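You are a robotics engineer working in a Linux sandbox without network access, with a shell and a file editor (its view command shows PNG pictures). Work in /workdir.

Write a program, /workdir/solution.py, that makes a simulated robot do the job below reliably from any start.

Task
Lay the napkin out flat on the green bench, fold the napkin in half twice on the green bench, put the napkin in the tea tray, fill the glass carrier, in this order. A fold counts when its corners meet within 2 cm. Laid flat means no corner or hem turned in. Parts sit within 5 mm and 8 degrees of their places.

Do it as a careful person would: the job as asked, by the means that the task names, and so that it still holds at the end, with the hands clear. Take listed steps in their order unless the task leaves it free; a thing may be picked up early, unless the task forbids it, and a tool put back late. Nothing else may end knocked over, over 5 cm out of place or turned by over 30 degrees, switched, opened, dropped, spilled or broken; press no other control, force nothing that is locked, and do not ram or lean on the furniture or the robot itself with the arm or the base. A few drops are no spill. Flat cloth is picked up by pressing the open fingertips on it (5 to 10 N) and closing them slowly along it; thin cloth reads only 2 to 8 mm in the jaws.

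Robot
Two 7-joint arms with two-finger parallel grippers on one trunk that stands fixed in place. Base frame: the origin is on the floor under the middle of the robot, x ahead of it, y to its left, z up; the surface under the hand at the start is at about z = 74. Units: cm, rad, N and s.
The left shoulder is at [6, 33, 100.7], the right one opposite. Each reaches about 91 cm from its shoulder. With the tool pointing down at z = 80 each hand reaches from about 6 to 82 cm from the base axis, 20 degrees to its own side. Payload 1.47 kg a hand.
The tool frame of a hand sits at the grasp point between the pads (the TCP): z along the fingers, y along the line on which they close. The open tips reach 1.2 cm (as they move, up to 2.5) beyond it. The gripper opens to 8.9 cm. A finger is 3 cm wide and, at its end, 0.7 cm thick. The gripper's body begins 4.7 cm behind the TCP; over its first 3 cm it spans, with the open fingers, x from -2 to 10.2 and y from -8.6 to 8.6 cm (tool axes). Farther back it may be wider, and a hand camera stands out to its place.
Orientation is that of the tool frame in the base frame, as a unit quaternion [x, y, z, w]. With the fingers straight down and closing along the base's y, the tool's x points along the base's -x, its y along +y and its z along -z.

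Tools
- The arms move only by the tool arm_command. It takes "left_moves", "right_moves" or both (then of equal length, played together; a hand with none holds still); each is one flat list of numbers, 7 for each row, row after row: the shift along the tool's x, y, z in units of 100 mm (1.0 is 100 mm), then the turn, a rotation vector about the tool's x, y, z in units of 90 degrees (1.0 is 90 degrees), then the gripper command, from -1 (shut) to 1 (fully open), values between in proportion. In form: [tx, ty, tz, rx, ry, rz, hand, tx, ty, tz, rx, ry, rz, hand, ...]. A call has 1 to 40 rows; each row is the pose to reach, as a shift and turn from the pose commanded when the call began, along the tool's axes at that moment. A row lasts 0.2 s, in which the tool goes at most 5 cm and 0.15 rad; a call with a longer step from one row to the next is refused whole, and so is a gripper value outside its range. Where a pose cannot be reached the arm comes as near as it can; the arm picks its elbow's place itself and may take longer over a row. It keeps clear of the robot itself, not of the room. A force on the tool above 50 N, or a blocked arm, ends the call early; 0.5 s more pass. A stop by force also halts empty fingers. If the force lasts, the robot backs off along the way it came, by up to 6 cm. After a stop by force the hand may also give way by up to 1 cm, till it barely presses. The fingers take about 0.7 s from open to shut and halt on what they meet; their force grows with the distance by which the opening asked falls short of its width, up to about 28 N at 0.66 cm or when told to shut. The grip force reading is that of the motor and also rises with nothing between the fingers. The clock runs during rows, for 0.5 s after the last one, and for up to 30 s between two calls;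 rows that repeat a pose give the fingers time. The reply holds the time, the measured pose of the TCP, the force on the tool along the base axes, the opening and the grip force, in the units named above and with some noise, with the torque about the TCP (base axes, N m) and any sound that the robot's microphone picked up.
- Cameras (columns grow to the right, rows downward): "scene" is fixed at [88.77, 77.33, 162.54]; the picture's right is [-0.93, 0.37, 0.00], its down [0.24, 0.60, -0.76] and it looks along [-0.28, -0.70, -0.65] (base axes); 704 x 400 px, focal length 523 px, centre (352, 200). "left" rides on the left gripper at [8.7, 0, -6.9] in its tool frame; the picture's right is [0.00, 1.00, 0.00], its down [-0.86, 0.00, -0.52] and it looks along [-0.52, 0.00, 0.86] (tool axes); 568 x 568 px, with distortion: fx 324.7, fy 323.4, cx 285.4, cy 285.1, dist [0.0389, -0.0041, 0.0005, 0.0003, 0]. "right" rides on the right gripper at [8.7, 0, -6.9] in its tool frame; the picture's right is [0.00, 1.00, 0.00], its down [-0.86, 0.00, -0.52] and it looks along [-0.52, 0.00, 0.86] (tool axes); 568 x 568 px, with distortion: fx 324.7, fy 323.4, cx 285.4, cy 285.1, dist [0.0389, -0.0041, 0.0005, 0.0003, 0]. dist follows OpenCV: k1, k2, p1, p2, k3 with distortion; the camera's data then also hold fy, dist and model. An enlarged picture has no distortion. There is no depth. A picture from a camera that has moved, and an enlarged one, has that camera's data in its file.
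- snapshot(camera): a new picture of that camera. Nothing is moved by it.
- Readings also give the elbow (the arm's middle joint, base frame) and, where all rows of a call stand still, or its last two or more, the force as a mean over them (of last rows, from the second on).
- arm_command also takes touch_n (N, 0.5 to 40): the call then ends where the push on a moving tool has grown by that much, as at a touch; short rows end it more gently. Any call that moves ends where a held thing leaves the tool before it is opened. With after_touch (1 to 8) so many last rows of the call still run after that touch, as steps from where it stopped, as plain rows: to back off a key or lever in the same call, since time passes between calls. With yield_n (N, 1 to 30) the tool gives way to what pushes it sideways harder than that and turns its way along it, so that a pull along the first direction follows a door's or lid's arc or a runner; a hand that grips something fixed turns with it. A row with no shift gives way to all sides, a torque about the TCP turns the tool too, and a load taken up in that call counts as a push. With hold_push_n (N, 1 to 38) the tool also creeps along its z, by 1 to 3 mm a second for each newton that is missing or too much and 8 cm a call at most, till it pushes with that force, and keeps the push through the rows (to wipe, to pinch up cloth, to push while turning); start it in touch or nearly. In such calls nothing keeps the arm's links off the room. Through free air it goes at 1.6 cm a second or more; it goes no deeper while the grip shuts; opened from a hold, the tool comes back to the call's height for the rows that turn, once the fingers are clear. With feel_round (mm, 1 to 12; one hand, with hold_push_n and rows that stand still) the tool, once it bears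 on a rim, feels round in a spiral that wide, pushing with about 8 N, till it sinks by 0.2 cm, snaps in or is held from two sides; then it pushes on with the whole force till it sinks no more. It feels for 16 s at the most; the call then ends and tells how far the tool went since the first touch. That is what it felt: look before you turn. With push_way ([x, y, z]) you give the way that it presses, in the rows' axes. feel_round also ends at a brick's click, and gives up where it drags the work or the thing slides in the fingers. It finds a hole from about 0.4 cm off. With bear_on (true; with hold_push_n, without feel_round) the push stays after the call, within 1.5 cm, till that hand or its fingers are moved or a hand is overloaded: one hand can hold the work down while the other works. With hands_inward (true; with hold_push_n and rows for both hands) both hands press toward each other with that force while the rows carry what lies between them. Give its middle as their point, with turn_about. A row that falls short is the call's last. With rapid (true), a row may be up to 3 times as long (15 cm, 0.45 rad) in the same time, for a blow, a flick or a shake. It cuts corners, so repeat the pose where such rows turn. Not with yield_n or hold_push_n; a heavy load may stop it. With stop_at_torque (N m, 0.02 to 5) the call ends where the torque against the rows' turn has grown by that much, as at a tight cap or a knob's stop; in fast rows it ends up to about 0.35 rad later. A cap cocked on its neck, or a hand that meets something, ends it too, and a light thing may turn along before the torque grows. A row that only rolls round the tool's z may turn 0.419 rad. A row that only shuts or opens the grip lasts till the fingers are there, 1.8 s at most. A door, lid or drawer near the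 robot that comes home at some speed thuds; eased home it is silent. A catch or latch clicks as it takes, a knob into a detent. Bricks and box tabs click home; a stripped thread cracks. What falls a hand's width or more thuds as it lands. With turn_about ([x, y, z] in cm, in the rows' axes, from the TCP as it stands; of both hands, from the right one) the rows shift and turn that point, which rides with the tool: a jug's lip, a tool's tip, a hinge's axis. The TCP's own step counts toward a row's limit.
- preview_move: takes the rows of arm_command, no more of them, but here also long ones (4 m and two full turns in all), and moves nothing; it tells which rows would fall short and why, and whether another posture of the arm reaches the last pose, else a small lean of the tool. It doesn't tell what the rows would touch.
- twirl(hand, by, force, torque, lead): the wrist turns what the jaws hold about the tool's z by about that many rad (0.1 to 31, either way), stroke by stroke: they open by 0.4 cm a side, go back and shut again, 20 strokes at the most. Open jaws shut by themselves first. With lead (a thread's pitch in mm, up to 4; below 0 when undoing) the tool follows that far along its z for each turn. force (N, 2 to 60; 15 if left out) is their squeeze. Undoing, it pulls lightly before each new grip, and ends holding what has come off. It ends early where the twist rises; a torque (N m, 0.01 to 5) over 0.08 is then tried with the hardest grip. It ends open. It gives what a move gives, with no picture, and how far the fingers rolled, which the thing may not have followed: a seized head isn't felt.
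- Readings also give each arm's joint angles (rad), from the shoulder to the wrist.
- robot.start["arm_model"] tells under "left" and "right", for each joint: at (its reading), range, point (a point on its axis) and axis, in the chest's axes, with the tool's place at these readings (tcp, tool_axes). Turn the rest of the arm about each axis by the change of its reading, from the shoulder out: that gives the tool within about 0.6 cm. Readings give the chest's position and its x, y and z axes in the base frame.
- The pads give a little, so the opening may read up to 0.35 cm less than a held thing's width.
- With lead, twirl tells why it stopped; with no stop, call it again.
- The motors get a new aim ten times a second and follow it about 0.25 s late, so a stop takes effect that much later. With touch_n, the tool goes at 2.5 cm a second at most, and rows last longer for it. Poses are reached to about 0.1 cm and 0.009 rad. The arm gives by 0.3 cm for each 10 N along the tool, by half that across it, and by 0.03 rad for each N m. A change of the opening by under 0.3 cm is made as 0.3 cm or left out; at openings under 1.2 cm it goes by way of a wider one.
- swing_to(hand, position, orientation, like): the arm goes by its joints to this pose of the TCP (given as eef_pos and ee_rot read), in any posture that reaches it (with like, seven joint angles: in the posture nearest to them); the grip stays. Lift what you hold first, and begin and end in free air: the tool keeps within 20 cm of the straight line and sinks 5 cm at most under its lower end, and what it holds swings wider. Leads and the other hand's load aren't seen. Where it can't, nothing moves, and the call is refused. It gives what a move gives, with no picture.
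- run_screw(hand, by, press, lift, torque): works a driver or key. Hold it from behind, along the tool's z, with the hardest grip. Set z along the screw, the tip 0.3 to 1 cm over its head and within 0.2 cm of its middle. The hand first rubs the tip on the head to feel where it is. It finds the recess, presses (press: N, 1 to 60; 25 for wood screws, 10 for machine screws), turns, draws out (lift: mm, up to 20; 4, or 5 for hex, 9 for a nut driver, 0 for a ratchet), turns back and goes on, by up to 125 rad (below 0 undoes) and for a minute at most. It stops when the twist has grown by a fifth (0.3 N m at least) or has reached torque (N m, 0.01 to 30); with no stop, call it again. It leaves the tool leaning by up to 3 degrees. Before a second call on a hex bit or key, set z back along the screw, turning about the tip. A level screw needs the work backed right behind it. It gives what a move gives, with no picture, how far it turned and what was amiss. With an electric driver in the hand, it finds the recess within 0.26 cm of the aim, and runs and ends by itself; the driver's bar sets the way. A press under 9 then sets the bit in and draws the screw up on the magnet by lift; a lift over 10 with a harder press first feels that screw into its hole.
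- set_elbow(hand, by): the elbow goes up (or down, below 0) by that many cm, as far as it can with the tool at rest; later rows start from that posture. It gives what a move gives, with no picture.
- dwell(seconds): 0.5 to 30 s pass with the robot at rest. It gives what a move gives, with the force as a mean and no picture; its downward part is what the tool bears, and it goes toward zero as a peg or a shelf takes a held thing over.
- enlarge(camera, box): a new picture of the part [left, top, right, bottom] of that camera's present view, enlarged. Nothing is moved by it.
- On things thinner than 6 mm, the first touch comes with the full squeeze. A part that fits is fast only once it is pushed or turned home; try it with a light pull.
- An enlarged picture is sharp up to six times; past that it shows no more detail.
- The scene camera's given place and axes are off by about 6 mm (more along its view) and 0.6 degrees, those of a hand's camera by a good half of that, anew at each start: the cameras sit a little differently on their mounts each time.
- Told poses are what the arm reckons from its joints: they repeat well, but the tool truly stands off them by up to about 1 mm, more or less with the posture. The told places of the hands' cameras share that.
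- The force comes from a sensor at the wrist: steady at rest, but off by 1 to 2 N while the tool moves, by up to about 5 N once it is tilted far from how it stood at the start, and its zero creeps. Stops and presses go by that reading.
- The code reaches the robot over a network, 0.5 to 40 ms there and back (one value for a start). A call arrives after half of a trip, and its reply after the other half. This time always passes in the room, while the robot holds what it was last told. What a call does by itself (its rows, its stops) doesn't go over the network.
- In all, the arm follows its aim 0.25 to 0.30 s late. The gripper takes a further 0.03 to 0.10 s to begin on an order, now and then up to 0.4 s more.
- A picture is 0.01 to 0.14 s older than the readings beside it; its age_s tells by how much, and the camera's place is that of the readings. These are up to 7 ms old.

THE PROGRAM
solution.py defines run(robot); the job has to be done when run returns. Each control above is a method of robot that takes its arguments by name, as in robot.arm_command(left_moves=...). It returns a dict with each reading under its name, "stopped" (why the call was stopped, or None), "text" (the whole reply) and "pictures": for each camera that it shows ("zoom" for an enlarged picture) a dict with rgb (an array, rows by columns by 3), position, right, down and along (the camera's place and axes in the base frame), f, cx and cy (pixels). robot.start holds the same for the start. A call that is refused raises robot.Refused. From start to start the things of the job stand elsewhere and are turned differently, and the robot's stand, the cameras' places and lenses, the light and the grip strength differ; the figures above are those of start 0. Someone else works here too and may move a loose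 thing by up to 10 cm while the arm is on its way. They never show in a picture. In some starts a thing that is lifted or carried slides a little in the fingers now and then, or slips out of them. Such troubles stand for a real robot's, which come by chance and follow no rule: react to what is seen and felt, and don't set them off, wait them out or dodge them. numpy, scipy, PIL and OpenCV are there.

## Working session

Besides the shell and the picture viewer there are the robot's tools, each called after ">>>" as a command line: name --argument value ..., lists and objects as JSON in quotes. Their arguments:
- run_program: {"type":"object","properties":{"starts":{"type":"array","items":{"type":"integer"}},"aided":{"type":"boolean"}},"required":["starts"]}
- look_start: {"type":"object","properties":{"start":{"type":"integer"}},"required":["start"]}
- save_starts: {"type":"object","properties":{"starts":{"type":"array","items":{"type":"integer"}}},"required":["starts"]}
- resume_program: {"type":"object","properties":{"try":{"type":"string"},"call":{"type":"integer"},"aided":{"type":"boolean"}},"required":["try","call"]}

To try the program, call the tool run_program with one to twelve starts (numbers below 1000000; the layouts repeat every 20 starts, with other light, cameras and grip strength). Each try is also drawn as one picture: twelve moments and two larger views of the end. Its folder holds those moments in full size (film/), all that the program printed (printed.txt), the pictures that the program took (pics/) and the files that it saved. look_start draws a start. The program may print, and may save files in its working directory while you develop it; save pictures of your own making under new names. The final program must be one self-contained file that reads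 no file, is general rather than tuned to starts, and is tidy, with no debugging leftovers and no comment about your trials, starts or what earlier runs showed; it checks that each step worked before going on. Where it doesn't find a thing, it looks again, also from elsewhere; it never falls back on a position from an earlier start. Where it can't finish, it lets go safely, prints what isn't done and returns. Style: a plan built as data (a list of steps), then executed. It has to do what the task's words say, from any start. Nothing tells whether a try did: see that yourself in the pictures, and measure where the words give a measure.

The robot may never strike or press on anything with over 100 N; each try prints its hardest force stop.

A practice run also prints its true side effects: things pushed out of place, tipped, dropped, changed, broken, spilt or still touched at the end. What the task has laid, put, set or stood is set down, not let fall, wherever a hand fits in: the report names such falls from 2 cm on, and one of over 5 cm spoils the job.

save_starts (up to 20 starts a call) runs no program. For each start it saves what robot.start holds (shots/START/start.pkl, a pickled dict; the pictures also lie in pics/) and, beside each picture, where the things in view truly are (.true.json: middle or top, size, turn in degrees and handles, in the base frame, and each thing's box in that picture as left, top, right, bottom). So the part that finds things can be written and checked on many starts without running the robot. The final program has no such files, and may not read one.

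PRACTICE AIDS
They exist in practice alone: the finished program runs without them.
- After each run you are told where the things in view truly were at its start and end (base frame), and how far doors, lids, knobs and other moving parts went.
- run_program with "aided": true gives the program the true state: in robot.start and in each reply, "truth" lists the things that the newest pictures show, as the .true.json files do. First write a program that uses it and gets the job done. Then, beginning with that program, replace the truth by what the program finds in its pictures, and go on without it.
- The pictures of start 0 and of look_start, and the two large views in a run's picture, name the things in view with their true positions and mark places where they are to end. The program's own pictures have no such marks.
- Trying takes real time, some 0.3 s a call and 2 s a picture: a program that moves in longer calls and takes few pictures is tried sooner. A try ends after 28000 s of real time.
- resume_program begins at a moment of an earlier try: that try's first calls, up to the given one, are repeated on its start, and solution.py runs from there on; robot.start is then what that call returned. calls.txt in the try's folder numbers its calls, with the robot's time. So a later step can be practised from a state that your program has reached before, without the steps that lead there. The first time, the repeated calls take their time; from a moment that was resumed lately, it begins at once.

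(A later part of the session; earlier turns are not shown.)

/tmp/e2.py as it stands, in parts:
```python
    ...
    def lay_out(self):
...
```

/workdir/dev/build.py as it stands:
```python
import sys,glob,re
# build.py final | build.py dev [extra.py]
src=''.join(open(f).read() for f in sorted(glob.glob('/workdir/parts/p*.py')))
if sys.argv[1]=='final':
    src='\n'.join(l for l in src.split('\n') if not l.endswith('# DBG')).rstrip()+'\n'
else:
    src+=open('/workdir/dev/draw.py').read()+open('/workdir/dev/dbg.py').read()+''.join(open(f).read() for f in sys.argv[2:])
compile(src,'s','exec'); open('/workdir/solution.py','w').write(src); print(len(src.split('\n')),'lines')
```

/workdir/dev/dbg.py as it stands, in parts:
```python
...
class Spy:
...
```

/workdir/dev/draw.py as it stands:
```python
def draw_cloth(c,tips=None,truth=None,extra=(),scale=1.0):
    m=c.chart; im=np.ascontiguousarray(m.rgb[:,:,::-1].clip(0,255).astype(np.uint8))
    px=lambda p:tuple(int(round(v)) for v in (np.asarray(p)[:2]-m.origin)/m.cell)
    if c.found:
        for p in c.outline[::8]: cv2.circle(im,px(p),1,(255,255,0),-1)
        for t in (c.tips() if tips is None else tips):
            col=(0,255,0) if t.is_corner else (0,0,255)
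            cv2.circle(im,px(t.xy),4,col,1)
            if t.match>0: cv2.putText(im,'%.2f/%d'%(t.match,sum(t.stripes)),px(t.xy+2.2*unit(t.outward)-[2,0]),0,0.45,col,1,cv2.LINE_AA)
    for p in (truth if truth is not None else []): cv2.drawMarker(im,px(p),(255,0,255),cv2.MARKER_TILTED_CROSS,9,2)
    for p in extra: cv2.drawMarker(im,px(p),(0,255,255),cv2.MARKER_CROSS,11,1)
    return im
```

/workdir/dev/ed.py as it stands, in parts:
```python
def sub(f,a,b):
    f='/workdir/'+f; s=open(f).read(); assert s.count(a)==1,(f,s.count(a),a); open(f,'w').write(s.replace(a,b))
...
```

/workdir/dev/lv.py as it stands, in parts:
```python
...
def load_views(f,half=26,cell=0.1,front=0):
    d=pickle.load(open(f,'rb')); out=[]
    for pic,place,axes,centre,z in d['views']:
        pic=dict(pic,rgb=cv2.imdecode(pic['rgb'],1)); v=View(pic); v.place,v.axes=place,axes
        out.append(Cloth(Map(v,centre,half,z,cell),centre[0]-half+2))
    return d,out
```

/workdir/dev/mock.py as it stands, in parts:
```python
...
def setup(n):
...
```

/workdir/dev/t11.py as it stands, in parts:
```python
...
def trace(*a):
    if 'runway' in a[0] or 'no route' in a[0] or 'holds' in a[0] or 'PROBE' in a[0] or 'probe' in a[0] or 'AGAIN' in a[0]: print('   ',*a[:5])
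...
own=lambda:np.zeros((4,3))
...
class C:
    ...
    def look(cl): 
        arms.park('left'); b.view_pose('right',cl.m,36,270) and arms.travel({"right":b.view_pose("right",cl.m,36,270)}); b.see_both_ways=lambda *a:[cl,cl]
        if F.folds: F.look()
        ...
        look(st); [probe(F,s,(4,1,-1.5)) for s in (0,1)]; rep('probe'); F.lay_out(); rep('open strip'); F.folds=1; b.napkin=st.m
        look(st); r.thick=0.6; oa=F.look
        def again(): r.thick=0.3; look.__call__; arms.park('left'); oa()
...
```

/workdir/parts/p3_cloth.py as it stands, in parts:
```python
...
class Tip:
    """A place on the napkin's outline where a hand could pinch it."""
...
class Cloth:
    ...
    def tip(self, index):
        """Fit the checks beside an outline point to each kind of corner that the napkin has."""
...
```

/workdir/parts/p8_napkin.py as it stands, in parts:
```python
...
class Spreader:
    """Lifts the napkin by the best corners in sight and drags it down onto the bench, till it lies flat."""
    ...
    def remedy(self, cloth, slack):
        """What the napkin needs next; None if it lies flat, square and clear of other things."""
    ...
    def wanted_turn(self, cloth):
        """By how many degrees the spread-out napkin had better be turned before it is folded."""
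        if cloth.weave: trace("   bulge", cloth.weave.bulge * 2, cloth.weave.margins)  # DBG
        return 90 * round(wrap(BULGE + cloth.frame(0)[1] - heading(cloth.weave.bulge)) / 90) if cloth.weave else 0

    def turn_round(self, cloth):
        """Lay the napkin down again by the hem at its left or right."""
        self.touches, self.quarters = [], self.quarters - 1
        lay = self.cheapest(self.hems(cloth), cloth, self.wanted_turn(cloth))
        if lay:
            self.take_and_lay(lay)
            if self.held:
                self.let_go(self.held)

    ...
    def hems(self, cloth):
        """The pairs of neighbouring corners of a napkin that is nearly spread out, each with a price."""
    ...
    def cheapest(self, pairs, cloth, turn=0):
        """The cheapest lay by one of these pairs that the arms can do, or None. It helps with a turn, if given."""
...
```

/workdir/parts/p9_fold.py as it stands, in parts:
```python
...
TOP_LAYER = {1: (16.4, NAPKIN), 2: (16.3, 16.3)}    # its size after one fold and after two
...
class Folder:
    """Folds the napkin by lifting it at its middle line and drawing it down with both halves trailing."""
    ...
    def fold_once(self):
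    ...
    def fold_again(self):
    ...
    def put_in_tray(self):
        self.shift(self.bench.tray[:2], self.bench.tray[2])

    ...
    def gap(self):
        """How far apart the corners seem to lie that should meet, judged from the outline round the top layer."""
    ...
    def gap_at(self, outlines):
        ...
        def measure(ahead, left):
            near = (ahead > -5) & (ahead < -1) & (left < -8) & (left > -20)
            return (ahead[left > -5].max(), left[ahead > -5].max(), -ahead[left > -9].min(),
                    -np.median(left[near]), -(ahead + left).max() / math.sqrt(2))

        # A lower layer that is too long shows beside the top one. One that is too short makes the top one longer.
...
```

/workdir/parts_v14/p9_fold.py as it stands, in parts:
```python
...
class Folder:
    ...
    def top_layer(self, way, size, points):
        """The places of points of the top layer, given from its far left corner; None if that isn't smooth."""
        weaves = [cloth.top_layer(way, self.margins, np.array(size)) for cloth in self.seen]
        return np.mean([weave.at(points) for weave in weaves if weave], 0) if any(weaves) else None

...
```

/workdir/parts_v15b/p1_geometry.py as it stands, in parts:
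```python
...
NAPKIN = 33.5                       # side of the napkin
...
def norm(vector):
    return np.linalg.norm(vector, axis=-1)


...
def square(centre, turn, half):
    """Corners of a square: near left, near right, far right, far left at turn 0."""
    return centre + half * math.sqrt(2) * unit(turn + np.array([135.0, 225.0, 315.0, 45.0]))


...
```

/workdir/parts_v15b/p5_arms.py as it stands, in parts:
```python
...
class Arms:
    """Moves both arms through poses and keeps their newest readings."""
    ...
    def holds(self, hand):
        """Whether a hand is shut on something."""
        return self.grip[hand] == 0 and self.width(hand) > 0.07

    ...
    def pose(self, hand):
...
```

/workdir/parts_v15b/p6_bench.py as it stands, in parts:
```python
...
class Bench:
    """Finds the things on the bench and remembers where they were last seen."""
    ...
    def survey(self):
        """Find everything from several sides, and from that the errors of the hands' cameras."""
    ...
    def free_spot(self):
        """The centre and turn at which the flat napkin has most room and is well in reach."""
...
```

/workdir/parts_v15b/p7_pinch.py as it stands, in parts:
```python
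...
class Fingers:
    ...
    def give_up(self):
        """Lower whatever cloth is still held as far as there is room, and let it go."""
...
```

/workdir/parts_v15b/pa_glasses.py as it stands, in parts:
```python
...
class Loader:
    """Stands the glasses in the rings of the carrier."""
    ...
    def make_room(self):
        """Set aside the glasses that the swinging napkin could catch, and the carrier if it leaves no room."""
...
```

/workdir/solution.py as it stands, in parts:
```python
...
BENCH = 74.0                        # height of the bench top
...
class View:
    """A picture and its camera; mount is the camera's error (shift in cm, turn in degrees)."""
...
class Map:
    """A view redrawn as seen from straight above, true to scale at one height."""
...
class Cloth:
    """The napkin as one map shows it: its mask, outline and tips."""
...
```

```bash
cd /workdir; cat > dev/x25.py <<'E'
def gap_now(n):
    C=own(); return np.sort(norm(C[:,None]-C)[np.triu_indices(4,1)])[n]
def run(robot):
    v=int(os.getcwd().split('start')[-1]); robot=Spy(robot); rnd=random.Random(v); EXP['until']=800; k=v
    arms=Arms(robot); bench=Bench(arms); S=Spreader(arms,bench); F=Folder(arms,bench,S); L=Loader(arms,bench); fails=0
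    while fails<8 and DBG['t']<EXP['until']:
        try:
            if not bench.known: bench.survey()
            EXP.update(alpha=6*(k%2),beta=12*(k//2%2),hems=rnd.choice((1.9,2.5)),ins=rnd.choice((2.1,2.6)),yaw1=rnd.choice((-5,0,5))); trace('EXP',EXP)
            L.make_room(); F.lay_out(); trace('DONE lay_flat'); trace('FLAT',0,own().tolist())
            F.fold_once(); F.look(); trace('EST strip',F.gap(),gap_now(1))
            if gap_now(1)>1.6 and DBG['t']<EXP['until']-130: trace('UNFOLD strip'); continue
            k+=1; F.fold_again(); F.look(); trace('EST stack',F.gap(),gap_now(5))
            if gap_now(5)<2.3:
                F.put_in_tray(); F.look(); trace('EST tray',F.gap(),gap_now(5))
            if DBG['t']>EXP['until']-150: break
            trace('UNFOLD stack')
        except Failure as e:
            trace('FAIL',e); fails+=1; L.give_up(); S.fingers.give_up(); S.held={}
            if isinstance(e,Moved): bench.known=False
        except Exception as e:
            import traceback; trace('FAIL EXC',traceback.format_exc()); fails+=3; S.fingers.give_up(); S.held={}
E
cat > dev/exp.py <<'E'
import os,random
EXP=dict(until=1e9,alpha=6,beta=12,hems=2.5,ins=2.1,yaw1=5)
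E
python3 dev/build.py dev dev/exp.py dev/x25.py; cat dev/load.py dev/mock.py | head -80; cat dev/t12.py; sed -i 's/\[probe(F,s,(4,1,-1.5)) for s in (0,1)\]; rep(.probe.); //; s/probe(F,0,(4,1,-2)); rep(.probe.); //; s/probe(F,0,(4,1,.5)); rep(.probe.); //' dev/t11.py; time python3 dev/t11.py 0,6,7,14,19,3
```

```text
2299 lines
import sys,glob,time; sys.path.insert(0,'/workdir/dev')
from vx import *
for f in sorted(glob.glob('/workdir/parts/p[1-4]*.py'))+['/workdir/dev/draw.py']: exec(compile(open(f).read(),f,'exec'))
np.set_printoptions(precision=2,suppress=True,linewidth=200)
exec(open('/workdir/solution.py').read())
import pickle,sys,json,glob,copy
sys.path.insert(0,'/workdir/dev'); from vx import loadpic
os.chdir('/workdir/viz')
QUIET=[False]
_tr=trace
def trace(*a):
    if not QUIET[0]: print(*a)
def save(im,tag): pass
def trace_move(arms,goal):
    for h,p in goal.items():
        if not within_reach(h,p): print('      (out of model reach)',h,p.numbers)
    g=gap_between({h:arms.pose(h) for h in HANDS})
    if g<0: print('      (gap)',g,[arms.pose(h).numbers for h in HANDS])
class Mock:
    class Refused(Exception): pass
    def __init__(s,n=4):
        s.start=pickle.load(open(f'/workdir/shots/{n}/start.pkl','rb')); s.r={k:v for k,v in s.start.items() if k!='pictures'}; s.r['text']=''; s.r['stopped']=None; s.pic=None; s.t=0; s.thick=0.2
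    def set(s,h,place,axes):
        s.r=copy.deepcopy(s.r); s.r[h+'_eef_pos']=list(place); s.r[h+'_ee_rot']=list(Rotation.from_matrix(axes).as_quat())
        lean=axes[:2,2]/np.sinc(np.arccos(np.clip(-axes[2,2],-1,1))/np.pi)*180/np.pi
        yaw=-heading((Pose(0,0,0,0,*lean).axes.T@axes)[:2,0]); sg=1 if h=='left' else -1
        s.r[h+'_joint angles']=[0,0,0,2,0,1,sg*np.radians(wrap(yaw-bearing(h,np.array(place[:2]))-180))]
    def arm_command(s,**kw):
        for h in HANDS:
            if h+'_moves' in kw:
                rows=np.reshape(kw[h+'_moves'],(-1,7)); row=rows[3 if 'touch_n' in kw and len(rows)>3 else -1]; ax=Rotation.from_quat(s.r[h+'_ee_rot']).as_matrix()
                d=np.diff(np.vstack([np.zeros(7),rows]),axis=0); lim=3 if kw.get('rapid') else 1
                if norm(d[:,:3]).max()>0.5*lim or norm(d[:,3:6]).max()*np.pi/2>0.15*lim: print('      (too long a row)',norm(d[:,:3]).max(),norm(d[:,3:6]).max()*np.pi/2)
                s.set(h,np.array(s.r[h+'_eef_pos'])+10*ax@row[:3],ax@Rotation.from_rotvec(row[3:6]*np.pi/2).as_matrix())
                s.r[h+'_gripper_width']=max((row[6]+1)/2*OPEN,s.thick); n=len(rows)
        s.t+=0.2*n+0.5; s.r['time_s']=s.t
        return s.r
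    def swing_to(s,hand,position,orientation,like): s.set(hand,position,Rotation.from_quat(orientation).as_matrix()); return s.r
    def dwell(s,seconds): return s.r
    def snapshot(s,camera): return {'pictures':{camera:s.pic}}
def setup(n):
    r=Mock(n); arms=Arms(r); b=Bench(arms); T=json.load(open(glob.glob(f'/workdir/shots/{n}/pics/*scene.true.json')[0]))['things']
    for t in T:
        if t['name']=='tea tray' and 'centre' in t: b.tray=np.array([*t['centre'][:2],wrap(t['yaw'],90)])
        if t['name']=='glass carrier': b.carrier=np.array([*t['centre'][:2],wrap(t['yaw'],90)])
        if t['name']=='chai glass': b.glasses.append(np.array(t['centre'][:2]))
        if t['name']=='napkin': b.napkin=np.array(t['centre'][:2]); b.front=b.napkin[0]-21.7
    if b.tray is None: b.tray=np.array([b.napkin[0],b.napkin[1]-32,0])
    return r,arms,b
exec(open('/workdir/dev/mock.py').read())
import time
trace_gaps=trace_fold=dump_views=trace_truth=lambda *a:None
def trace(*a):
    if 'no route' in a[0] or 'wipe' in a[0] or 'stroke ' in a[0]+' ' and V: print('   ',*a)
V=0
Mock.set_elbow=lambda s,**k:s.r
class C:
    def __init__(s,mid,turn): s.centre=mid; s.t=turn; s.area=33.5**2; s.k=0
    def frame(s,way): return s.centre,s.t,np.array([33.5,33.5])
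    def worst_corner(s): return Tip(None,None,due=square(s.centre,s.t,NAPKIN/2)[s.k],missing=1.5)
for n in map(int,sys.argv[1].split(',')) if len(sys.argv)>1 else range(20):
    r,arms,b=setup(n); S=Spreader(arms,b); L=Loader(arms,b); arms.aside['right']=b.tray[1]-4; arms.raise_elbows=lambda:0
    def lays():
        S.centre,S.turn=c,t=b.free_spot(); out=[]; P=b.posts()
        K=square(c,t,NAPKIN/2); tips=[Tip(K[i],(t+270+90*i,t+90*i),match=1.0,missing=0.) for i in range(4)]
        for a,bb in ((0,1),(3,2)):
            lay=S.cheapest([(0,tips[a],tips[bb])],C(c,t))
            if lay:
                d=S.path(lay)[1][-1]; out.append((round(lay.cost,1),lay.way,round(np.mean([p.tip[:2] for p in (d["left"],d["right"])],0)@unit(t+90)-c@unit(t+90),1)))
            else: out.append(None)
        return c,t,round((square_distance(P[:,:2],c,t,NAPKIN/2)-P[:,2]).min(),1),out
    print(n,*lays())
    def take(hand,glass,pose): b.glasses=[o for o in b.glasses if o is not glass]; r.thick=5.4
    L.take=take; L.lower=lambda *a:0; rel=L.release
    def release(h): r.thick=0; rel(h)
    L.release=release; g0=np.array(b.glasses)
    try: L.make_room()
    except Failure as e: print('FAIL',e)
    print('  ',*lays(),[g.round().tolist() for g in b.glasses if norm(g-g0).min()>0.1])
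    if len(sys.argv)>2:
        cl=C(S.centre,S.turn)
        for cl.k in range(4): S.unroll(cl)
        V=1; S.draw_aside(C(S.centre-(0,3),S.turn)); S.draw_aside(C(S.centre+(0,3),S.turn)); V=0
0 [ 50.05 -19.4 ] 0.0
       runway (np.float64(0.5623105625617655), array([ 34.05, -18.9 ])) [ 36.05 -19.4 ]
     fold1 worst [1.5 6.4]
    holds 4.6101856496815605 0.0 hem {'left': (array([49.12, -2.15]), 1.0, (0, 0), array([90.,  0.,  7.]), 360), 'right': (array([ 49.12, -35.65]), 1.0, (0, 0), array([180.,  -0.,   0.]), 270)}
     open strip worst [0.5 9. ]
       runway (np.float64(0.223606797749979), array([ 40.08, -26.7 ])) [ 40.58 -25.7 ]
       AGAIN [0.6, 0.6]
       runway (np.float64(0.2), array([ 40.97, -26.7 ])) [ 40.97 -25.7 ]
     fold2 worst [0.8 2.4]
    holds 3.627814914520225 0.0 hem {'left': (array([ 48.67, -14.02]), 1.0, (0, 0), array([180.,  -0.,   0.]), 450), 'right': (array([ 42.58, -36.52]), 1.0, (0, 0), array([180.,  -0.,   0.]), 270)}
     open stack worst [1.5 3.9]
     tray worst [1.8 9. ]
     back worst [2.7 9. ]
6 [ 50.05 -29.55] 0.0
       runway (np.float64(0.0), array([ 36.05, -29.55])) [ 36.05 -29.55]
     fold1 worst [2.5 6.4]
    holds 0.271256976647702 0.0 hem {'left': (array([ 51.12, -12.8 ]), 1.0, (0, 0), array([180.,  -0.,   0.]), 450), 'right': (array([ 51.12, -46.3 ]), 1.0, (0, 0), array([180.,  -0.,   0.]), 270)}
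     open strip worst [0. 9.]
       runway (np.float64(0.1), array([ 42.08, -36.35])) [ 42.58 -36.35]
       AGAIN [0.6, 0.6]
       runway (np.float64(0.2), array([ 42.97, -35.35])) [ 42.97 -36.35]
      gap 0.4 carry [[array([ 36., -29.,  84.,  -6.,  28.,  -3.]), array([ 49., -29.,  84., 174.,   0.,   0.])], [array([ 38., -23.,  90.,  -6.,  28.,  -3.]), array([ 51., -23.,  90., 174.,   0.,   0.])], [array([ 41., -13.,  93.,  -5.,  28.,  -2.]), array([ 54., -13.,  93., 175.,   0.,   0.])]]
     fold2 worst [2.6 0.4]
    holds 4.627814914520222 0.0 hem {'left': (array([ 50.67, -22.67]), 1.0, (0, 0), array([ 0., 14.,  0.]), 450), 'right': (array([ 44.57, -45.17]), 1.0, (0, 0), array([180.,  -0.,   0.]), 270)}
      (out of model reach) left [ 66.   -17.44  77.26  90.    -0.   -35.     0.  ]
      (out of model reach) left [ 66.   -17.44  76.76  90.    -0.   -35.     0.  ]
     open stack worst [0.9 4.1]
     tray worst [1.8 9. ]
     back worst [2.7 9. ]
7 [ 48.75 -27.7 ] 0.0
       runway (np.float64(1.2343012609020259), array([ 40.75, -27.7 ])) [ 34.75 -27.7 ]
     fold1 worst [1.  6.4]
    holds 0.15000000000000377 0.0 hem {'left': (array([ 55.83, -10.95]), 1.0, (0, 0), array([180.,  -0.,   0.]), 450), 'right': (array([ 55.83, -44.45]), 1.0, (0, 0), array([180.,  -0.,  -0.]), 270)}
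     open strip worst [2.9 9. ]
       runway (np.float64(0.632455532033676), array([ 44.28, -35.5 ])) [ 47.28 -34.5 ]
       AGAIN [0.6, 0.6]
       runway (np.float64(0.7211102550927979), array([ 49.67, -31.5 ])) [ 47.67 -34.5 ]
      gap 0.2 carry [[array([ 41., -27.,  84.,  -6.,  28.,  -3.]), array([ 54., -28.,  84., 174.,   0.,   0.])], [array([ 43., -20.,  90.,  -6.,  28.,  -3.]), array([ 56., -20.,  90., 174.,   0.,   0.])], [array([47., -9., 93., -5., 28., -2.]), array([ 60.,  -9.,  93., 175.,   0.,   0.])]]
      gap 0.4 carry [[array([ 47., -10.,  91.,  -5.,  28.,  -2.]), array([ 60., -10.,  91., 175.,   0.,   0.])], [array([ 45., -20.,  88.,  -5.,  28.,  -2.]), array([ 58., -20.,  88., 175.,   0.,   0.])], [array([ 43., -29.,  78.,  -5.,  28.,  -2.]), array([ 56., -31.,  78., 175.,  -0.,  45.])], [array([ 43., -31.,  77.,  -5.,  28.,  -2.]), array([ 56., -33.,  77., 175.,  -0.,  45.])]]
     fold2 worst [2.7 0.2]
    holds 1.4028149145202242 0.0 hem {'left': (array([ 57.38, -18.82]), 1.0, (0, 0), array([ 90.,  -0., -14.]), 360), 'right': (array([ 51.28, -41.33]), 1.0, (0, 0), array([180.,  -0.,   0.]), 270)}
      (out of model reach) left [ 63.41 -14.8   77.32 180.    14.    -0.     0.  ]
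      (out of model reach) left [ 63.41 -14.8   76.82 180.    14.     0.     0.  ]
     open stack worst [5.3 2.9]
     tray worst [1.8 9. ]
     back worst [2.7 9. ]
14 [ 50.25 -27.05] 0.0
       runway (np.float64(0.0), array([ 36.25, -27.05])) [ 36.25 -27.05]
     fold1 worst [0.9 6.4]
    holds 1.389888203328592 0.0 hem {'left': (array([ 51.33, -10.3 ]), 1.0, (0, 0), array([180.,  -0.,   0.]), 450), 'right': (array([ 51.33, -43.8 ]), 1.0, (0, 0), array([180.,  -0.,  -0.]), 270)}
     open strip worst [0.4 9. ]
       runway (np.float64(0.0), array([ 42.78, -33.85])) [ 42.78 -33.85]
       AGAIN [0.6, 0.6]
       runway (np.float64(0.0), array([ 43.17, -33.85])) [ 43.17 -33.85]
     fold2 worst [0.6 1. ]
    holds 4.327814914520222 0.0 hem {'left': (array([ 50.88, -21.17]), 1.0, (0, 0), array([180.,  14.,   0.]), 450), 'right': (array([ 44.77, -43.67]), 1.0, (0, 0), array([180.,  -0.,   0.]), 270)}
     open stack worst [1.2 4. ]
     tray worst [1.8 9. ]
     back worst [2.7 9. ]
19 [ 48.75 -31.7 ] 0.0
       runway (np.float64(0.0), array([ 34.75, -31.7 ])) [ 34.75 -31.7 ]
     fold1 worst [3.1 6.4]
    holds 0.15000000000000202 0.0 hem {'left': (array([ 49.83, -14.95]), 1.0, (0, 0), array([180.,  -0.,   0.]), 450), 'right': (array([ 49.83, -48.45]), 1.0, (0, 0), array([180.,  -0.,  -0.]), 270)}
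     open strip worst [-0.2  9. ]
       runway (np.float64(0.28284271247461906), array([ 40.28, -37.5 ])) [ 41.28 -38.5 ]
       AGAIN [0.6, 0.6]
       runway (np.float64(0.36055512754639896), array([ 40.17, -37.5 ])) [ 41.67 -38.5 ]
      gap -0.0 carry [[array([ 35., -31.,  84.,  -6.,  28.,  -3.]), array([ 48., -32.,  84., 174.,   0.,   0.])], [array([ 36., -25.,  90.,  -6.,  28.,  -3.]), array([ 49., -25.,  90., 174.,   0.,   0.])], [array([ 38., -15.,  93.,  -5.,  28.,  -2.]), array([ 51., -15.,  93., 175.,   0.,   0.])]]
     fold2 worst [ 2.8 -0. ]
    holds 4.977814914520223 0.0 hem {'left': (array([ 47.88, -24.82]), 1.0, (0, 0), array([ 0., 21.,  0.]), 450), 'right': (array([ 41.77, -47.33]), 1.0, (0, 0), array([180.,  -0.,   0.]), 270)}
     open stack worst [1.6 3.5]
     tray worst [1.8 9. ]
     back worst [2.7 9. ]
3 [ 48.75 -20.45] 0.0
       runway (np.float64(0.0), array([ 34.75, -20.45])) [ 34.75 -20.45]
     fold1 worst [2.8 6.4]
    holds 0.1500000000000018 0.0 hem {'left': (array([49.83, -3.7 ]), 1.0, (0, 0), array([180.,  -0.,  -0.]), 450), 'right': (array([ 49.83, -37.2 ]), 1.0, (0, 0), array([180.,  -0.,   0.]), 270)}
     open strip worst [1.6 9. ]
       runway (np.float64(0.0), array([ 41.28, -27.25])) [ 41.28 -27.25]
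       AGAIN [0.6, 0.6]
       runway (np.float64(0.0), array([ 41.67, -27.25])) [ 41.67 -27.25]
     fold2 worst [2.8 2.3]
    holds 3.6278149145202208 0.0 hem {'left': (array([ 49.38, -14.57]), 1.0, (0, 0), array([180.,  -0.,  -0.]), 450), 'right': (array([ 43.27, -37.08]), 1.0, (0, 0), array([180.,  -0.,   0.]), 270)}
      (out of model reach) left [ 64.7   -5.75  77.15 270.     0.     0.     0.  ]
      (out of model reach) left [ 64.7   -5.75  76.65 270.    -0.     0.     0.  ]
     open stack worst [4.1 3.9]
     tray worst [1.8 9. ]
     back worst [2.7 9. ]
real	0m43.950s
user	0m40.941s
sys	0m2.996s
```

```bash
cd /workdir; for e in "alpha=0,beta=0" "alpha=6,beta=0" "alpha=0,beta=12"; do echo "import os,random
EXP=dict(until=1e9,$e,hems=2.5,ins=2.1,yaw1=5)" > dev/exp.py; python3 dev/build.py dev dev/exp.py dev/x25.py; echo $e; python3 dev/t11.py 7,19 | grep -E "fold2|FAIL"; done
```

```text
2299 lines
alpha=0,beta=0
     fold2 worst [ 2.8 -0.3]
     fold2 worst [ 2.7 -0.5]
2299 lines
alpha=6,beta=0
     fold2 worst [2.7 0.4]
     fold2 worst [2.8 0.3]
2299 lines
alpha=0,beta=12
     fold2 worst [ 2.8 -0.2]
     fold2 worst [ 2.7 -0.5]
```

```bash
cd /workdir; sed 's/look(st); r.thick=0.6;/look(st); r.thick=0.3;/' dev/t11.py > /tmp/t11b.py; for e in "alpha=0,beta=0,hems=1.8" "alpha=0,beta=12,hems=2.5" "alpha=6,beta=12,hems=2.5"; do echo "import os,random
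EXP=dict(until=1e9,$e,ins=2.1,yaw1=5)" > dev/exp.py; python3 dev/build.py dev dev/exp.py dev/x25.py; echo $e; python3 /tmp/t11b.py 7,19 | grep -E "fold2|FAIL|gap"|cut -c1-400; done; grep -E "!!|elbow" runs/077_start14[67]/log.txt runs/076_start139/log.txt | cut -c1-250
```

```text
2299 lines
alpha=0,beta=0,hems=1.8
      gap 0.0 carry [[array([ 40., -27.,  84.,   0.,  28.,   0.]), array([ 54., -28.,  84., 180.,   0.,   0.])], [array([ 40., -21.,  90.,   0.,  28.,   0.]), array([ 54., -21.,  90., 180.,   0.,   0.])], [array([ 40., -12.,  93.,   1.,  28.,   0.]), array([ 54., -12.,  93., 181.,   0.,   0.])]]
      gap 0.4 carry [[array([ 40., -13.,  91.,   1.,  28.,   0.]), array([ 54., -12.,  91., 181.,   0.,   0.])], [array([ 40., -23.,  88.,   1.,  28.,   0.]), array([ 54., -22.,  88., 181.,   0.,   0.])], [array([ 39., -32.,  78.,   1.,  29.,  -1.]), array([ 54., -34.,  78., 181.,  -0.,  45.])], [array([ 39., -34.,  77.,   1.,  31.,  -5.]), array([ 54., -36.,  77., 181.,  -0.,  45.])]]
     fold2 worst [3.9 0. ]
      gap -0.1 carry [[array([ 34., -31.,  84.,   0.,  28.,   0.]), array([ 48., -32.,  84., 180.,   0.,   0.])], [array([ 34., -25.,  90.,   0.,  28.,   0.]), array([ 48., -25.,  90., 180.,   0.,   0.])], [array([ 34., -15.,  93.,   1.,  28.,   0.]), array([ 48., -14.,  93., 181.,   0.,   0.])]]
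     fold2 worst [ 4.  -0.1]
2299 lines
alpha=0,beta=12,hems=2.5
      gap -0.1 carry [[array([ 40., -27.,  84.,   0.,  28.,   0.]), array([ 53., -28.,  84., 180.,   0.,   0.])], [array([ 42., -19.,  90.,   0.,  28.,   0.]), array([ 55., -19.,  90., 180.,   0.,   0.])], [array([45., -6., 93.,  1., 28.,  0.]), array([ 59.,  -6.,  93., 181.,   0.,   0.])]]
     fold2 worst [ 3.5 -0.1]
      gap -0.4 carry [[array([ 34., -31.,  84.,   0.,  28.,   0.]), array([ 47., -32.,  84., 180.,   0.,   0.])], [array([ 35., -24.,  90.,   0.,  28.,   0.]), array([ 48., -24.,  90., 180.,   0.,   0.])], [array([ 37., -13.,  93.,   1.,  28.,   0.]), array([ 50., -13.,  93., 181.,   0.,   0.])]]
     fold2 worst [ 5.6 -0.4]
2299 lines
alpha=6,beta=12,hems=2.5
      gap 0.3 carry [[array([ 40., -27.,  84.,  -6.,  28.,  -3.]), array([ 53., -28.,  84., 174.,   0.,   0.])], [array([ 41., -22.,  90.,  -6.,  28.,  -3.]), array([ 54., -22.,  90., 174.,   0.,   0.])], [array([ 42., -13.,  93.,  -5.,  28.,  -2.]), array([ 55., -13.,  93., 175.,   0.,   0.])]]
     fold2 worst [2.9 0.3]
      gap 0.1 carry [[array([ 34., -31.,  84.,  -6.,  28.,  -3.]), array([ 47., -32.,  84., 174.,   0.,   0.])], [array([ 36., -25.,  90.,  -6.,  28.,  -3.]), array([ 49., -25.,  90., 174.,   0.,   0.])], [array([ 38., -15.,  93.,  -5.,  28.,  -2.]), array([ 51., -15.,  93., 175.,   0.,   0.])]]
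     fold2 worst [3.8 0.1]
runs/077_start146/log.txt:60 !! stopped in row 19 (left hand): the force on the tool changed by as much as was asked; the [40.94 13.2 80.9 99.61 0. 0. 0.]
runs/077_start146/log.txt:87 !! stopped in row 19 (left hand): the force on the tool changed by as much as was asked; the [57.68 10.86 80.9 89.54 0. 0. 0.]
runs/077_start147/log.txt:95 !! stopped in row 19 (left hand): the force on the tool changed by as much as was asked; the [44.35 17.66 80.9 89.88 0. 0. 0.]
runs/077_start147/log.txt:112 !! stopped in row 5 (left hand): the held thing left the tool; the commanded pose is now the [27.67 -7.39 99.4 88.54 -0.08 0.08 0.]
runs/077_start147/log.txt:178 !! stopped in row 19 (left hand): the force on the tool changed by as much as was asked; the [46.61 28.99 80.9 87.25 0. 0. 0.]
runs/077_start147/log.txt:251 elbow right [-5.31 -36.07 128.1] [-6.5, -25.8, 126.71]
runs/077_start147/log.txt:251 elbow now [-6.48, -27.82, 127.21] 253.2
runs/076_start139/log.txt:55 !! stopped in row 19 (left hand): the force on the tool changed by as much as was asked; the [41.04 11.31 80.9 88.05 0. 0. 0.]
runs/076_start139/log.txt:83 !! stopped in row 19 (left hand): the force on the tool changed by as much as was asked; the [51.93 11.43 80.9 87.24 0. 0. 0.]
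runs/076_start139/log.txt:137 elbow right [-5.85 -28.46 127.66] [-1.0, -18.67, 125.8]
runs/076_start139/log.txt:137 elbow now [-3.82, -24.41, 127.39] 138.1
runs/076_start139/log.txt:340 !! stopped in row 2 (right hand): the held thing left the tool; the commanded pose is now the [65.2 -21.67 78.36 129.84 0.1 -0.05 8.76]
runs/076_start139/log.txt:436 !! stopped in row 1 (right hand): the held thing left the tool; the commanded pose is now the [35.41 -31.05 77.8 0.12 27.91 -0.32 1.8] [49.72 -30.87 77.43 179.89 0.46 -0.34 1.8]
```

```bash
cd /workdir; cat > dev/exp.py <<'E'
import os,random
EXP=dict(until=1e9,alpha=0,beta=0,hems=2.1,ins=2.5,yaw1=0)
E
python3 dev/build.py dev dev/exp.py dev/x25.py; cat > dev/t15.py <<'E'
src=open('/workdir/dev/t12.py').read()
exec(src[:src.index('for n in map')])
for n in map(int,sys.argv[1].split(',')) if len(sys.argv)>1 else range(20):
    r,arms,b=setup(n); S=Spreader(arms,b); L=Loader(arms,b); arms.aside['right']=b.tray[1]-4; arms.raise_elbows=lambda:0
    def take(hand,glass,pose): b.glasses=[o for o in b.glasses if o is not glass]; r.thick=5.4
    L.take=take; L.lower=lambda *a:0; rel=L.release
    def release(h): r.thick=0; rel(h)
    L.release=release; L.shift_carrier=lambda l:b.carrier.__iadd__((0,l,0))
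    L.make_room(); S.centre,S.turn=c,t=b.free_spot(); cl=C(c,t); K=square(c,t,NAPKIN/2)
    cl.corners=lambda:[Tip(K[i],(t+270+90*i,t+90*i),match=1.0,missing=0.,stripes=((0,0),(0,1),(1,1),(1,0))[i]) for i in range(4)]
    out=[]
    for turn in (90,-90,180):
        lay=S.cheapest(S.hems(cl),cl,turn); out.append(lay and (round(lay.cost,1),lay.way,[(h.tip.xy-c).round().tolist() for h in lay.holds.values()],[round(h.pose.yaw) for h in lay.holds.values()],[round(y) for y in lay.yaws.values()]))
    print(n,c,t,*out)
E
time python3 dev/t15.py 2>&1 | sed 's/np.float64//g' | cut -c1-330
```

```text
2299 lines
0 [ 50.05 -17.15] 0.0 ((4.9), (180.0), [[17.0, 17.0], [-17.0, 17.0]], [90, 90], [180, 180]) ((2.7), (0.0), [[-17.0, 17.0], [17.0, 17.0]], [90, 270], [2, 180]) ((2.7), (0.0), [[-17.0, 17.0], [17.0, 17.0]], [90, 270], [2, 180])
1 [ 50.05 -12.5 ] 0.0 ((4.9), (180.0), [[17.0, 17.0], [-17.0, 17.0]], [90, 90], [180, 180]) ((3.1), (0.0), [[-17.0, 17.0], [17.0, 17.0]], [270, 270], [180, 180]) ((3.1), (0.0), [[-17.0, 17.0], [17.0, 17.0]], [270, 270], [180, 180])
2 [ 48.75 -11.85] -2.0 ((7.4), (178.0), [[17.0, 16.0], [-16.0, 17.0]], [88, 268], [178, 329]) ((3.0), (-2.0), [[-16.0, 17.0], [17.0, 16.0]], [88, 268], [6, 178]) ((3.0), (-2.0), [[-16.0, 17.0], [17.0, 16.0]], [88, 268], [6, 178])
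3 [ 48.75 -20.45] 0.0 ((5.2), (180.0), [[17.0, 17.0], [-17.0, 17.0]], [90, 90], [180, 180]) ((5.3), (0.0), [[-17.0, 17.0], [17.0, 17.0]], [90, 180], [0, 90]) ((5.2), (180.0), [[17.0, 17.0], [-17.0, 17.0]], [90, 90], [180, 180])
4 [ 48.75 -24.1 ] 0.0 ((5.6), (180.0), [[17.0, 17.0], [-17.0, 17.0]], [90, 90], [180, 180]) ((5.3), (0.0), [[-17.0, 17.0], [17.0, 17.0]], [90, 180], [0, 90]) ((5.3), (0.0), [[-17.0, 17.0], [17.0, 17.0]], [90, 180], [0, 90])
5 [ 48.75 -14.75] 0.0 ((4.9), (180.0), [[17.0, 17.0], [-17.0, 17.0]], [90, 90], [180, 180]) ((2.7), (0.0), [[-17.0, 17.0], [17.0, 17.0]], [270, 270], [180, 180]) ((2.7), (0.0), [[-17.0, 17.0], [17.0, 17.0]], [270, 270], [180, 180])
6 [ 50.05 -29.55] 0.0 ((12.6), (180.0), [[17.0, 17.0], [-17.0, 17.0]], [180, 180], [270, 270]) None ((12.6), (180.0), [[17.0, 17.0], [-17.0, 17.0]], [180, 180], [270, 270])
7 [ 48.75 -25.2 ] 0.0 ((5.6), (180.0), [[17.0, 17.0], [-17.0, 17.0]], [90, 90], [180, 180]) ((6.5), (180.0), [[-17.0, -17.0], [17.0, -17.0]], [90, 270], [0, 180]) ((5.6), (180.0), [[17.0, 17.0], [-17.0, 17.0]], [90, 90], [180, 180])
8 [ 48.75 -17.95] 0.0 ((4.9), (180.0), [[17.0, 17.0], [-17.0, 17.0]], [90, 90], [180, 180]) ((2.6), (0.0), [[-17.0, 17.0], [17.0, 17.0]], [90, 270], [0, 180]) ((2.6), (0.0), [[-17.0, 17.0], [17.0, 17.0]], [90, 270], [0, 180])
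9 [ 48.75 -22.9 ] 0.0 ((5.3), (180.0), [[17.0, 17.0], [-17.0, 17.0]], [90, 90], [180, 180]) ((5.3), (0.0), [[-17.0, 17.0], [17.0, 17.0]], [90, 180], [0, 90]) ((5.3), (180.0), [[17.0, 17.0], [-17.0, 17.0]], [90, 90], [180, 180])
10 [ 48.75 -13.4 ] 0.0 ((4.9), (180.0), [[17.0, 17.0], [-17.0, 17.0]], [90, 90], [180, 180]) ((2.7), (0.0), [[-17.0, 17.0], [17.0, 17.0]], [270, 270], [180, 180]) ((2.7), (0.0), [[-17.0, 17.0], [17.0, 17.0]], [270, 270], [180, 180])
11 [ 50.05 -14.95] 0.0 ((4.9), (180.0), [[17.0, 17.0], [-17.0, 17.0]], [90, 90], [180, 180]) ((3.1), (0.0), [[-17.0, 17.0], [17.0, 17.0]], [90, 270], [4, 180]) ((3.1), (0.0), [[-17.0, 17.0], [17.0, 17.0]], [90, 270], [4, 180])
12 [ 50.05 -13.65] 0.0 ((4.9), (180.0), [[17.0, 17.0], [-17.0, 17.0]], [90, 90], [180, 180]) ((2.7), (0.0), [[-17.0, 17.0], [17.0, 17.0]], [270, 270], [180, 180]) ((2.7), (0.0), [[-17.0, 17.0], [17.0, 17.0]], [270, 270], [180, 180])
13 [ 48.75 -12.1 ] -2.0 ((7.9), (178.0), [[17.0, 16.0], [-16.0, 17.0]], [88, 178], [178, 268]) ((2.7), (-2.0), [[-16.0, 17.0], [17.0, 16.0]], [268, 268], [178, 178]) ((2.7), (-2.0), [[-16.0, 17.0], [17.0, 16.0]], [268, 268], [178, 178])
14 [ 48.75 -26.05] 0.0 ((5.6), (180.0), [[17.0, 17.0], [-17.0, 17.0]], [90, 90], [180, 180]) ((6.4), (180.0), [[-17.0, -17.0], [17.0, -17.0]], [90, 270], [0, 180]) ((5.6), (180.0), [[17.0, 17.0], [-17.0, 17.0]], [90, 90], [180, 180])
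15 [ 48.75 -13.55] 0.0 ((4.9), (180.0), [[17.0, 17.0], [-17.0, 17.0]], [90, 90], [180, 180]) ((2.7), (0.0), [[-17.0, 17.0], [17.0, 17.0]], [270, 270], [180, 180]) ((2.7), (0.0), [[-17.0, 17.0], [17.0, 17.0]], [270, 270], [180, 180])
16 [ 50.05 -13.1 ] -8.0 ((8.3), (172.0), [[19.0, 14.0], [-14.0, 19.0]], [82, 172], [172, 262]) ((2.9), (-8.0), [[-14.0, 19.0], [19.0, 14.0]], [262, 262], [172, 172]) ((2.9), (-8.0), [[-14.0, 19.0], [19.0, 14.0]], [262, 262], [172, 172])
17 [ 48.75 -11.45] -4.0 ((7.9), (176.0), [[18.0, 16.0], [-16.0, 18.0]], [86, 176], [176, 266]) ((2.6), (-4.0), [[-16.0, 18.0], [18.0, 16.0]], [266, 266], [176, 176]) ((2.6), (-4.0), [[-16.0, 18.0], [18.0, 16.0]], [266, 266], [176, 176])
18 [ 50.05 -14.65] 0.0 ((4.9), (180.0), [[17.0, 17.0], [-17.0, 17.0]], [90, 90], [180, 180]) ((3.4), (0.0), [[-17.0, 17.0], [17.0, 17.0]], [270, 270], [180, 180]) ((3.4), (0.0), [[-17.0, 17.0], [17.0, 17.0]], [270, 270], [180, 180])
19 [ 48.75 -31.45] 0.0 ((6.3), (180.0), [[17.0, 17.0], [-17.0, 17.0]], [90, 90], [180, 180]) None ((6.3), (180.0), [[17.0, 17.0], [-17.0, 17.0]], [90, 90], [180, 180])
real	0m41.829s
user	0m40.768s
sys	0m0.855s
```

```bash
cd /workdir; cat > dev/g1.py <<'E'
# the program's own gap estimate on saved views
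exec(open('/workdir/dev/lv.py').read())
import sys
src=open('/workdir/parts/p9_fold.py').read(); src='\n'.join(l for l in src.split('\n') if not l.endswith('# DBG')); exec(src)
rows=[]
for f in sorted(sum([glob.glob('/workdir/runs/%s/views*.pkl'%s) for s in sys.argv[1:]],[])):
    d,cl=load_views(f); F=Folder.__new__(Folder); F.folds=1 if d['tag']=='strip' else 2; F.margins=d['margins']; F.seen=cl
    F.ahead=d['way']-90-90*F.folds
    F.tops=[(c,w) for c in cl if (w:=c.top_layer(F.ahead,F.margins,np.array(TOP_LAYER[F.folds])))]
    C=d['own']; g=np.sort(norm(C[:,None]-C)[np.triu_indices(4,1)])[1 if F.folds==1 else 5]
    rows.append((d['tag'],round(float(F.gap()),2),round(float(g),2),f[14:]))
for r in sorted(rows): print(*r)
E
python3 dev/g1.py '077*' '076*'
```

```text
stack 1.02 3.24 077_start152/views06_stack.pkl
stack 1.05 1.4 076_start140/views02_stack.pkl
stack 1.23 6.8 077_start142/views05_stack.pkl
stack 1.27 3.89 077_start145/views04_stack.pkl
stack 1.38 1.71 076_start132/views02_stack.pkl
stack 1.49 1.53 077_start143/views02_stack.pkl
stack 2.15 2.01 076_start137/views04_stack.pkl
stack 2.4 1.93 077_start141/views03_stack.pkl
stack 2.54 2.56 077_start143/views04_stack.pkl
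stack 2.66 3.07 077_start148/views06_stack.pkl
stack 2.75 2.53 077_start147/views03_stack.pkl
stack 2.83 2.19 076_start128/views03_stack.pkl
stack 2.91 3.26 077_start150/views03_stack.pkl
stack 2.92 3.59 076_start125/views02_stack.pkl
stack 2.97 3.38 076_start134/views02_stack.pkl
stack 3.04 2.61 076_start137/views02_stack.pkl
stack 3.4 4.43 077_start145/views02_stack.pkl
stack 3.41 4.69 077_start151/views02_stack.pkl
stack 3.51 4.53 077_start152/views02_stack.pkl
stack 3.77 4.44 077_start142/views02_stack.pkl
stack 3.78 4.57 076_start129/views03_stack.pkl
stack 3.97 2.74 076_start131/views02_stack.pkl
stack 4.0 5.6 077_start148/views04_stack.pkl
stack 4.03 2.62 076_start131/views04_stack.pkl
stack 4.2 3.85 076_start122/views03_stack.pkl
stack 4.23 3.72 076_start136/views02_stack.pkl
stack 4.34 4.68 077_start143/views07_stack.pkl
stack 4.4 3.59 077_start144/views03_stack.pkl
stack 4.98 5.35 077_start146/views02_stack.pkl
stack 6.86 8.6 076_start139/views02_stack.pkl
stack 7.17 8.46 076_start139/views04_stack.pkl
strip 0.12 0.45 077_start148/views01_strip.pkl
strip 0.16 0.46 077_start144/views02_strip.pkl
strip 0.26 0.41 076_start122/views02_strip.pkl
strip 0.29 0.46 077_start144/views01_strip.pkl
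strip 0.31 0.63 077_start151/views01_strip.pkl
strip 0.39 0.32 076_start140/views01_strip.pkl
strip 0.4 0.91 077_start143/views05_strip.pkl
strip 0.41 0.37 077_start143/views01_strip.pkl
strip 0.45 0.77 077_start148/views02_strip.pkl
strip 0.45 0.98 076_start139/views01_strip.pkl
strip 0.47 3.44 077_start145/views03_strip.pkl
strip 0.5 0.55 077_start147/views02_strip.pkl
strip 0.5 1.32 076_start134/views01_strip.pkl
strip 0.52 0.55 077_start147/views01_strip.pkl
strip 0.53 0.5 076_start139/views03_strip.pkl
strip 0.54 1.3 077_start142/views03_strip.pkl
strip 0.55 1.42 077_start142/views01_strip.pkl
strip 0.56 1.27 076_start132/views01_strip.pkl
strip 0.57 0.73 076_start136/views01_strip.pkl
strip 0.63 0.46 076_start137/views01_strip.pkl
strip 0.68 0.92 077_start152/views03_strip.pkl
strip 0.69 2.89 076_start129/views02_strip.pkl
strip 0.73 0.91 076_start125/views01_strip.pkl
strip 0.8 1.31 077_start145/views01_strip.pkl
strip 0.8 1.42 077_start148/views03_strip.pkl
strip 0.93 1.3 077_start141/views02_strip.pkl
strip 0.94 1.53 077_start141/views01_strip.pkl
strip 1.04 2.1 077_start142/views04_strip.pkl
strip 1.14 0.81 077_start152/views01_strip.pkl
strip 1.17 1.73 077_start143/views06_strip.pkl
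strip 1.19 1.32 077_start152/views04_strip.pkl
strip 1.22 1.42 077_start152/views05_strip.pkl
strip 1.26 2.49 076_start129/views01_strip.pkl
strip 1.47 0.97 077_start150/views02_strip.pkl
strip 1.49 0.93 077_start150/views01_strip.pkl
strip 1.68 1.58 077_start148/views05_strip.pkl
strip 1.68 3.58 076_start128/views01_strip.pkl
strip 2.18 1.94 076_start128/views02_strip.pkl
strip 2.52 2.95 077_start146/views01_strip.pkl
strip 3.29 3.58 076_start122/views01_strip.pkl
strip 3.52 1.36 076_start131/views01_strip.pkl
tray 1.51 2.91 076_start128/views04_tray.pkl
tray 1.66 2.06 077_start143/views03_tray.pkl
tray 2.04 2.06 077_start141/views04_tray.pkl
tray 2.24 1.91 076_start132/views03_tray.pkl
tray 2.26 2.26 076_start137/views03_tray.pkl
tray 3.22 2.4 076_start131/views03_tray.pkl
tray inf 12.25 076_start140/views03_tray.pkl
numpy/_core/fromnumeric.py:3860: RuntimeWarning: Mean of empty slice.
  return _methods._mean(a, axis=axis, dtype=dtype,
numpy/_core/_methods.py:144: RuntimeWarning: invalid value encountered in scalar divide
  ret = ret.dtype.type(ret / rcount)
```

```bash
cd /workdir; cat > /tmp/e3.py <<'E'
exec(open('/workdir/dev/ed.py').read())
f='parts/p8_napkin.py'
sub(f,'''        lay = self.cheapest(self.hems(cloth), cloth, self.wanted_turn(cloth))
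''','''        hems = list(self.hems(cloth))
        lay = self.cheapest(hems, cloth, self.wanted_turn(cloth)) or self.cheapest(hems, cloth, 180)
''')
f='parts/p9_fold.py'
sub(f,'''            return (ahead[left > -5].max(), left[ahead > -5].max(), -ahead[left > -9].min(),
                    -np.median(left[near]), -(ahead + left).max() / math.sqrt(2))
''','''            return (ahead[left > -5].max(initial=-5), left[ahead > -5].max(initial=-5),
                    -ahead[left > -9].min(initial=0), -np.median(np.r_[left[near], -NAPKIN]),
                    -(ahead + left).max() / math.sqrt(2))
''')
E
python3 /tmp/e3.py; python3 dev/build.py dev dev/exp.py dev/x25.py; python3 -m pyflakes solution.py 2>/dev/null | head; cat > dev/t16.py <<'E'
# remedy and turn on real pictures of flat napkins
src=open('/workdir/dev/t12.py').read()
exec(src[:src.index('class C:')])
from PIL import Image
def trace(*a):
    if 'bulge' in a[0] or 'holds' in a[0]: print('   ',*a)
for run,j,n in (('077_start142',24,2),('077_start145',7,5),('077_start145',25,5),('077_start143',7,3)):
    r,arms,b=setup(n); S=Spreader(arms,b); b.glasses=[]; arms.aside['right']=b.tray[1]-4; arms.raise_elbows=lambda:0; r.thick=0.2
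    p=sorted(glob.glob(f'/workdir/runs/{run}/pics/*_right.json'))[j]
    v=View(dict(json.load(open(p)),rgb=np.array(Image.open(p[:-4]+'png').convert('RGB'))))
    S.centre,S.turn=b.free_spot(); c=Cloth(Map(v,S.centre,28,BENCH+.2),b.front+1.5); S.quarters=4
    m=S.remedy(c,0.9); print(run,j,m and m.__name__)
    S.fingers.aim=lambda h,k:k
    if m==S.turn_round: m(c); print('   used',S.used,S.held)
E
python3 dev/t16.py 2>&1 | sed 's/np.float64//g' | cut -c1-300
```

```text
2301 lines
       bulge [-0.8  -0.98] [0.46 0.46]
077_start142 24 turn_round
       bulge [-0.8  -0.98] [0.46 0.46]
    holds 5.937804585047832 178.0 hem {'left': (array([67.45,  4.17]), (0.93), (1, 1), array([95., -0.,  0.]), 5), 'right': (array([33.05,  4.99]), (0.93), (0, 1), array([85.,  0.,  0.]), 175)} {'left': 178.0, 'right': 178.00000000000003}
   used [(array([32.66,  7.32]), 1), (array([ 31.36, -29.85]), 1)] {}
       bulge [0.04 0.45] [2.89 2.89]
077_start145 7 turn_round
       bulge [0.04 0.45] [2.89 2.89]
    holds 3.5663596760770964 0.0 hem {'left': (array([32.21,  0.37]), (0.94), (1, 0), array([274.,   0.,  -0.]), 184), 'right': (array([66.  ,  0.52]), (0.95), (0, 0), array([270.,   0.,  -0.]), 0)} {'left': 180.00000000000003, 'right': 180.00000000000003}
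   used [(array([65.5 ,  3.85]), 1), (array([ 65.5 , -33.35]), 1)] {}
       bulge [-0.9   0.51] [0.46 2.89]
077_start145 25 turn_round
       bulge [-0.9   0.51] [0.46 2.89]
    holds 6.2011944168483 180.0 hem {'left': (array([64.72,  1.86]), (0.94), (0, 1), array([92., -0.,  0.]), 2), 'right': (array([31.34, -0.2 ]), (0.92), (0, 0), array([90.,  0.,  0.]), 180)} {'left': 180.0, 'right': 180.00000000000006}
   used [(array([32.  ,  4.35]), 1), (array([ 32.  , -32.85]), 1)] {}
       bulge [ 0.82 -0.37] [2.89 0.46]
077_start143 7 square_up
```

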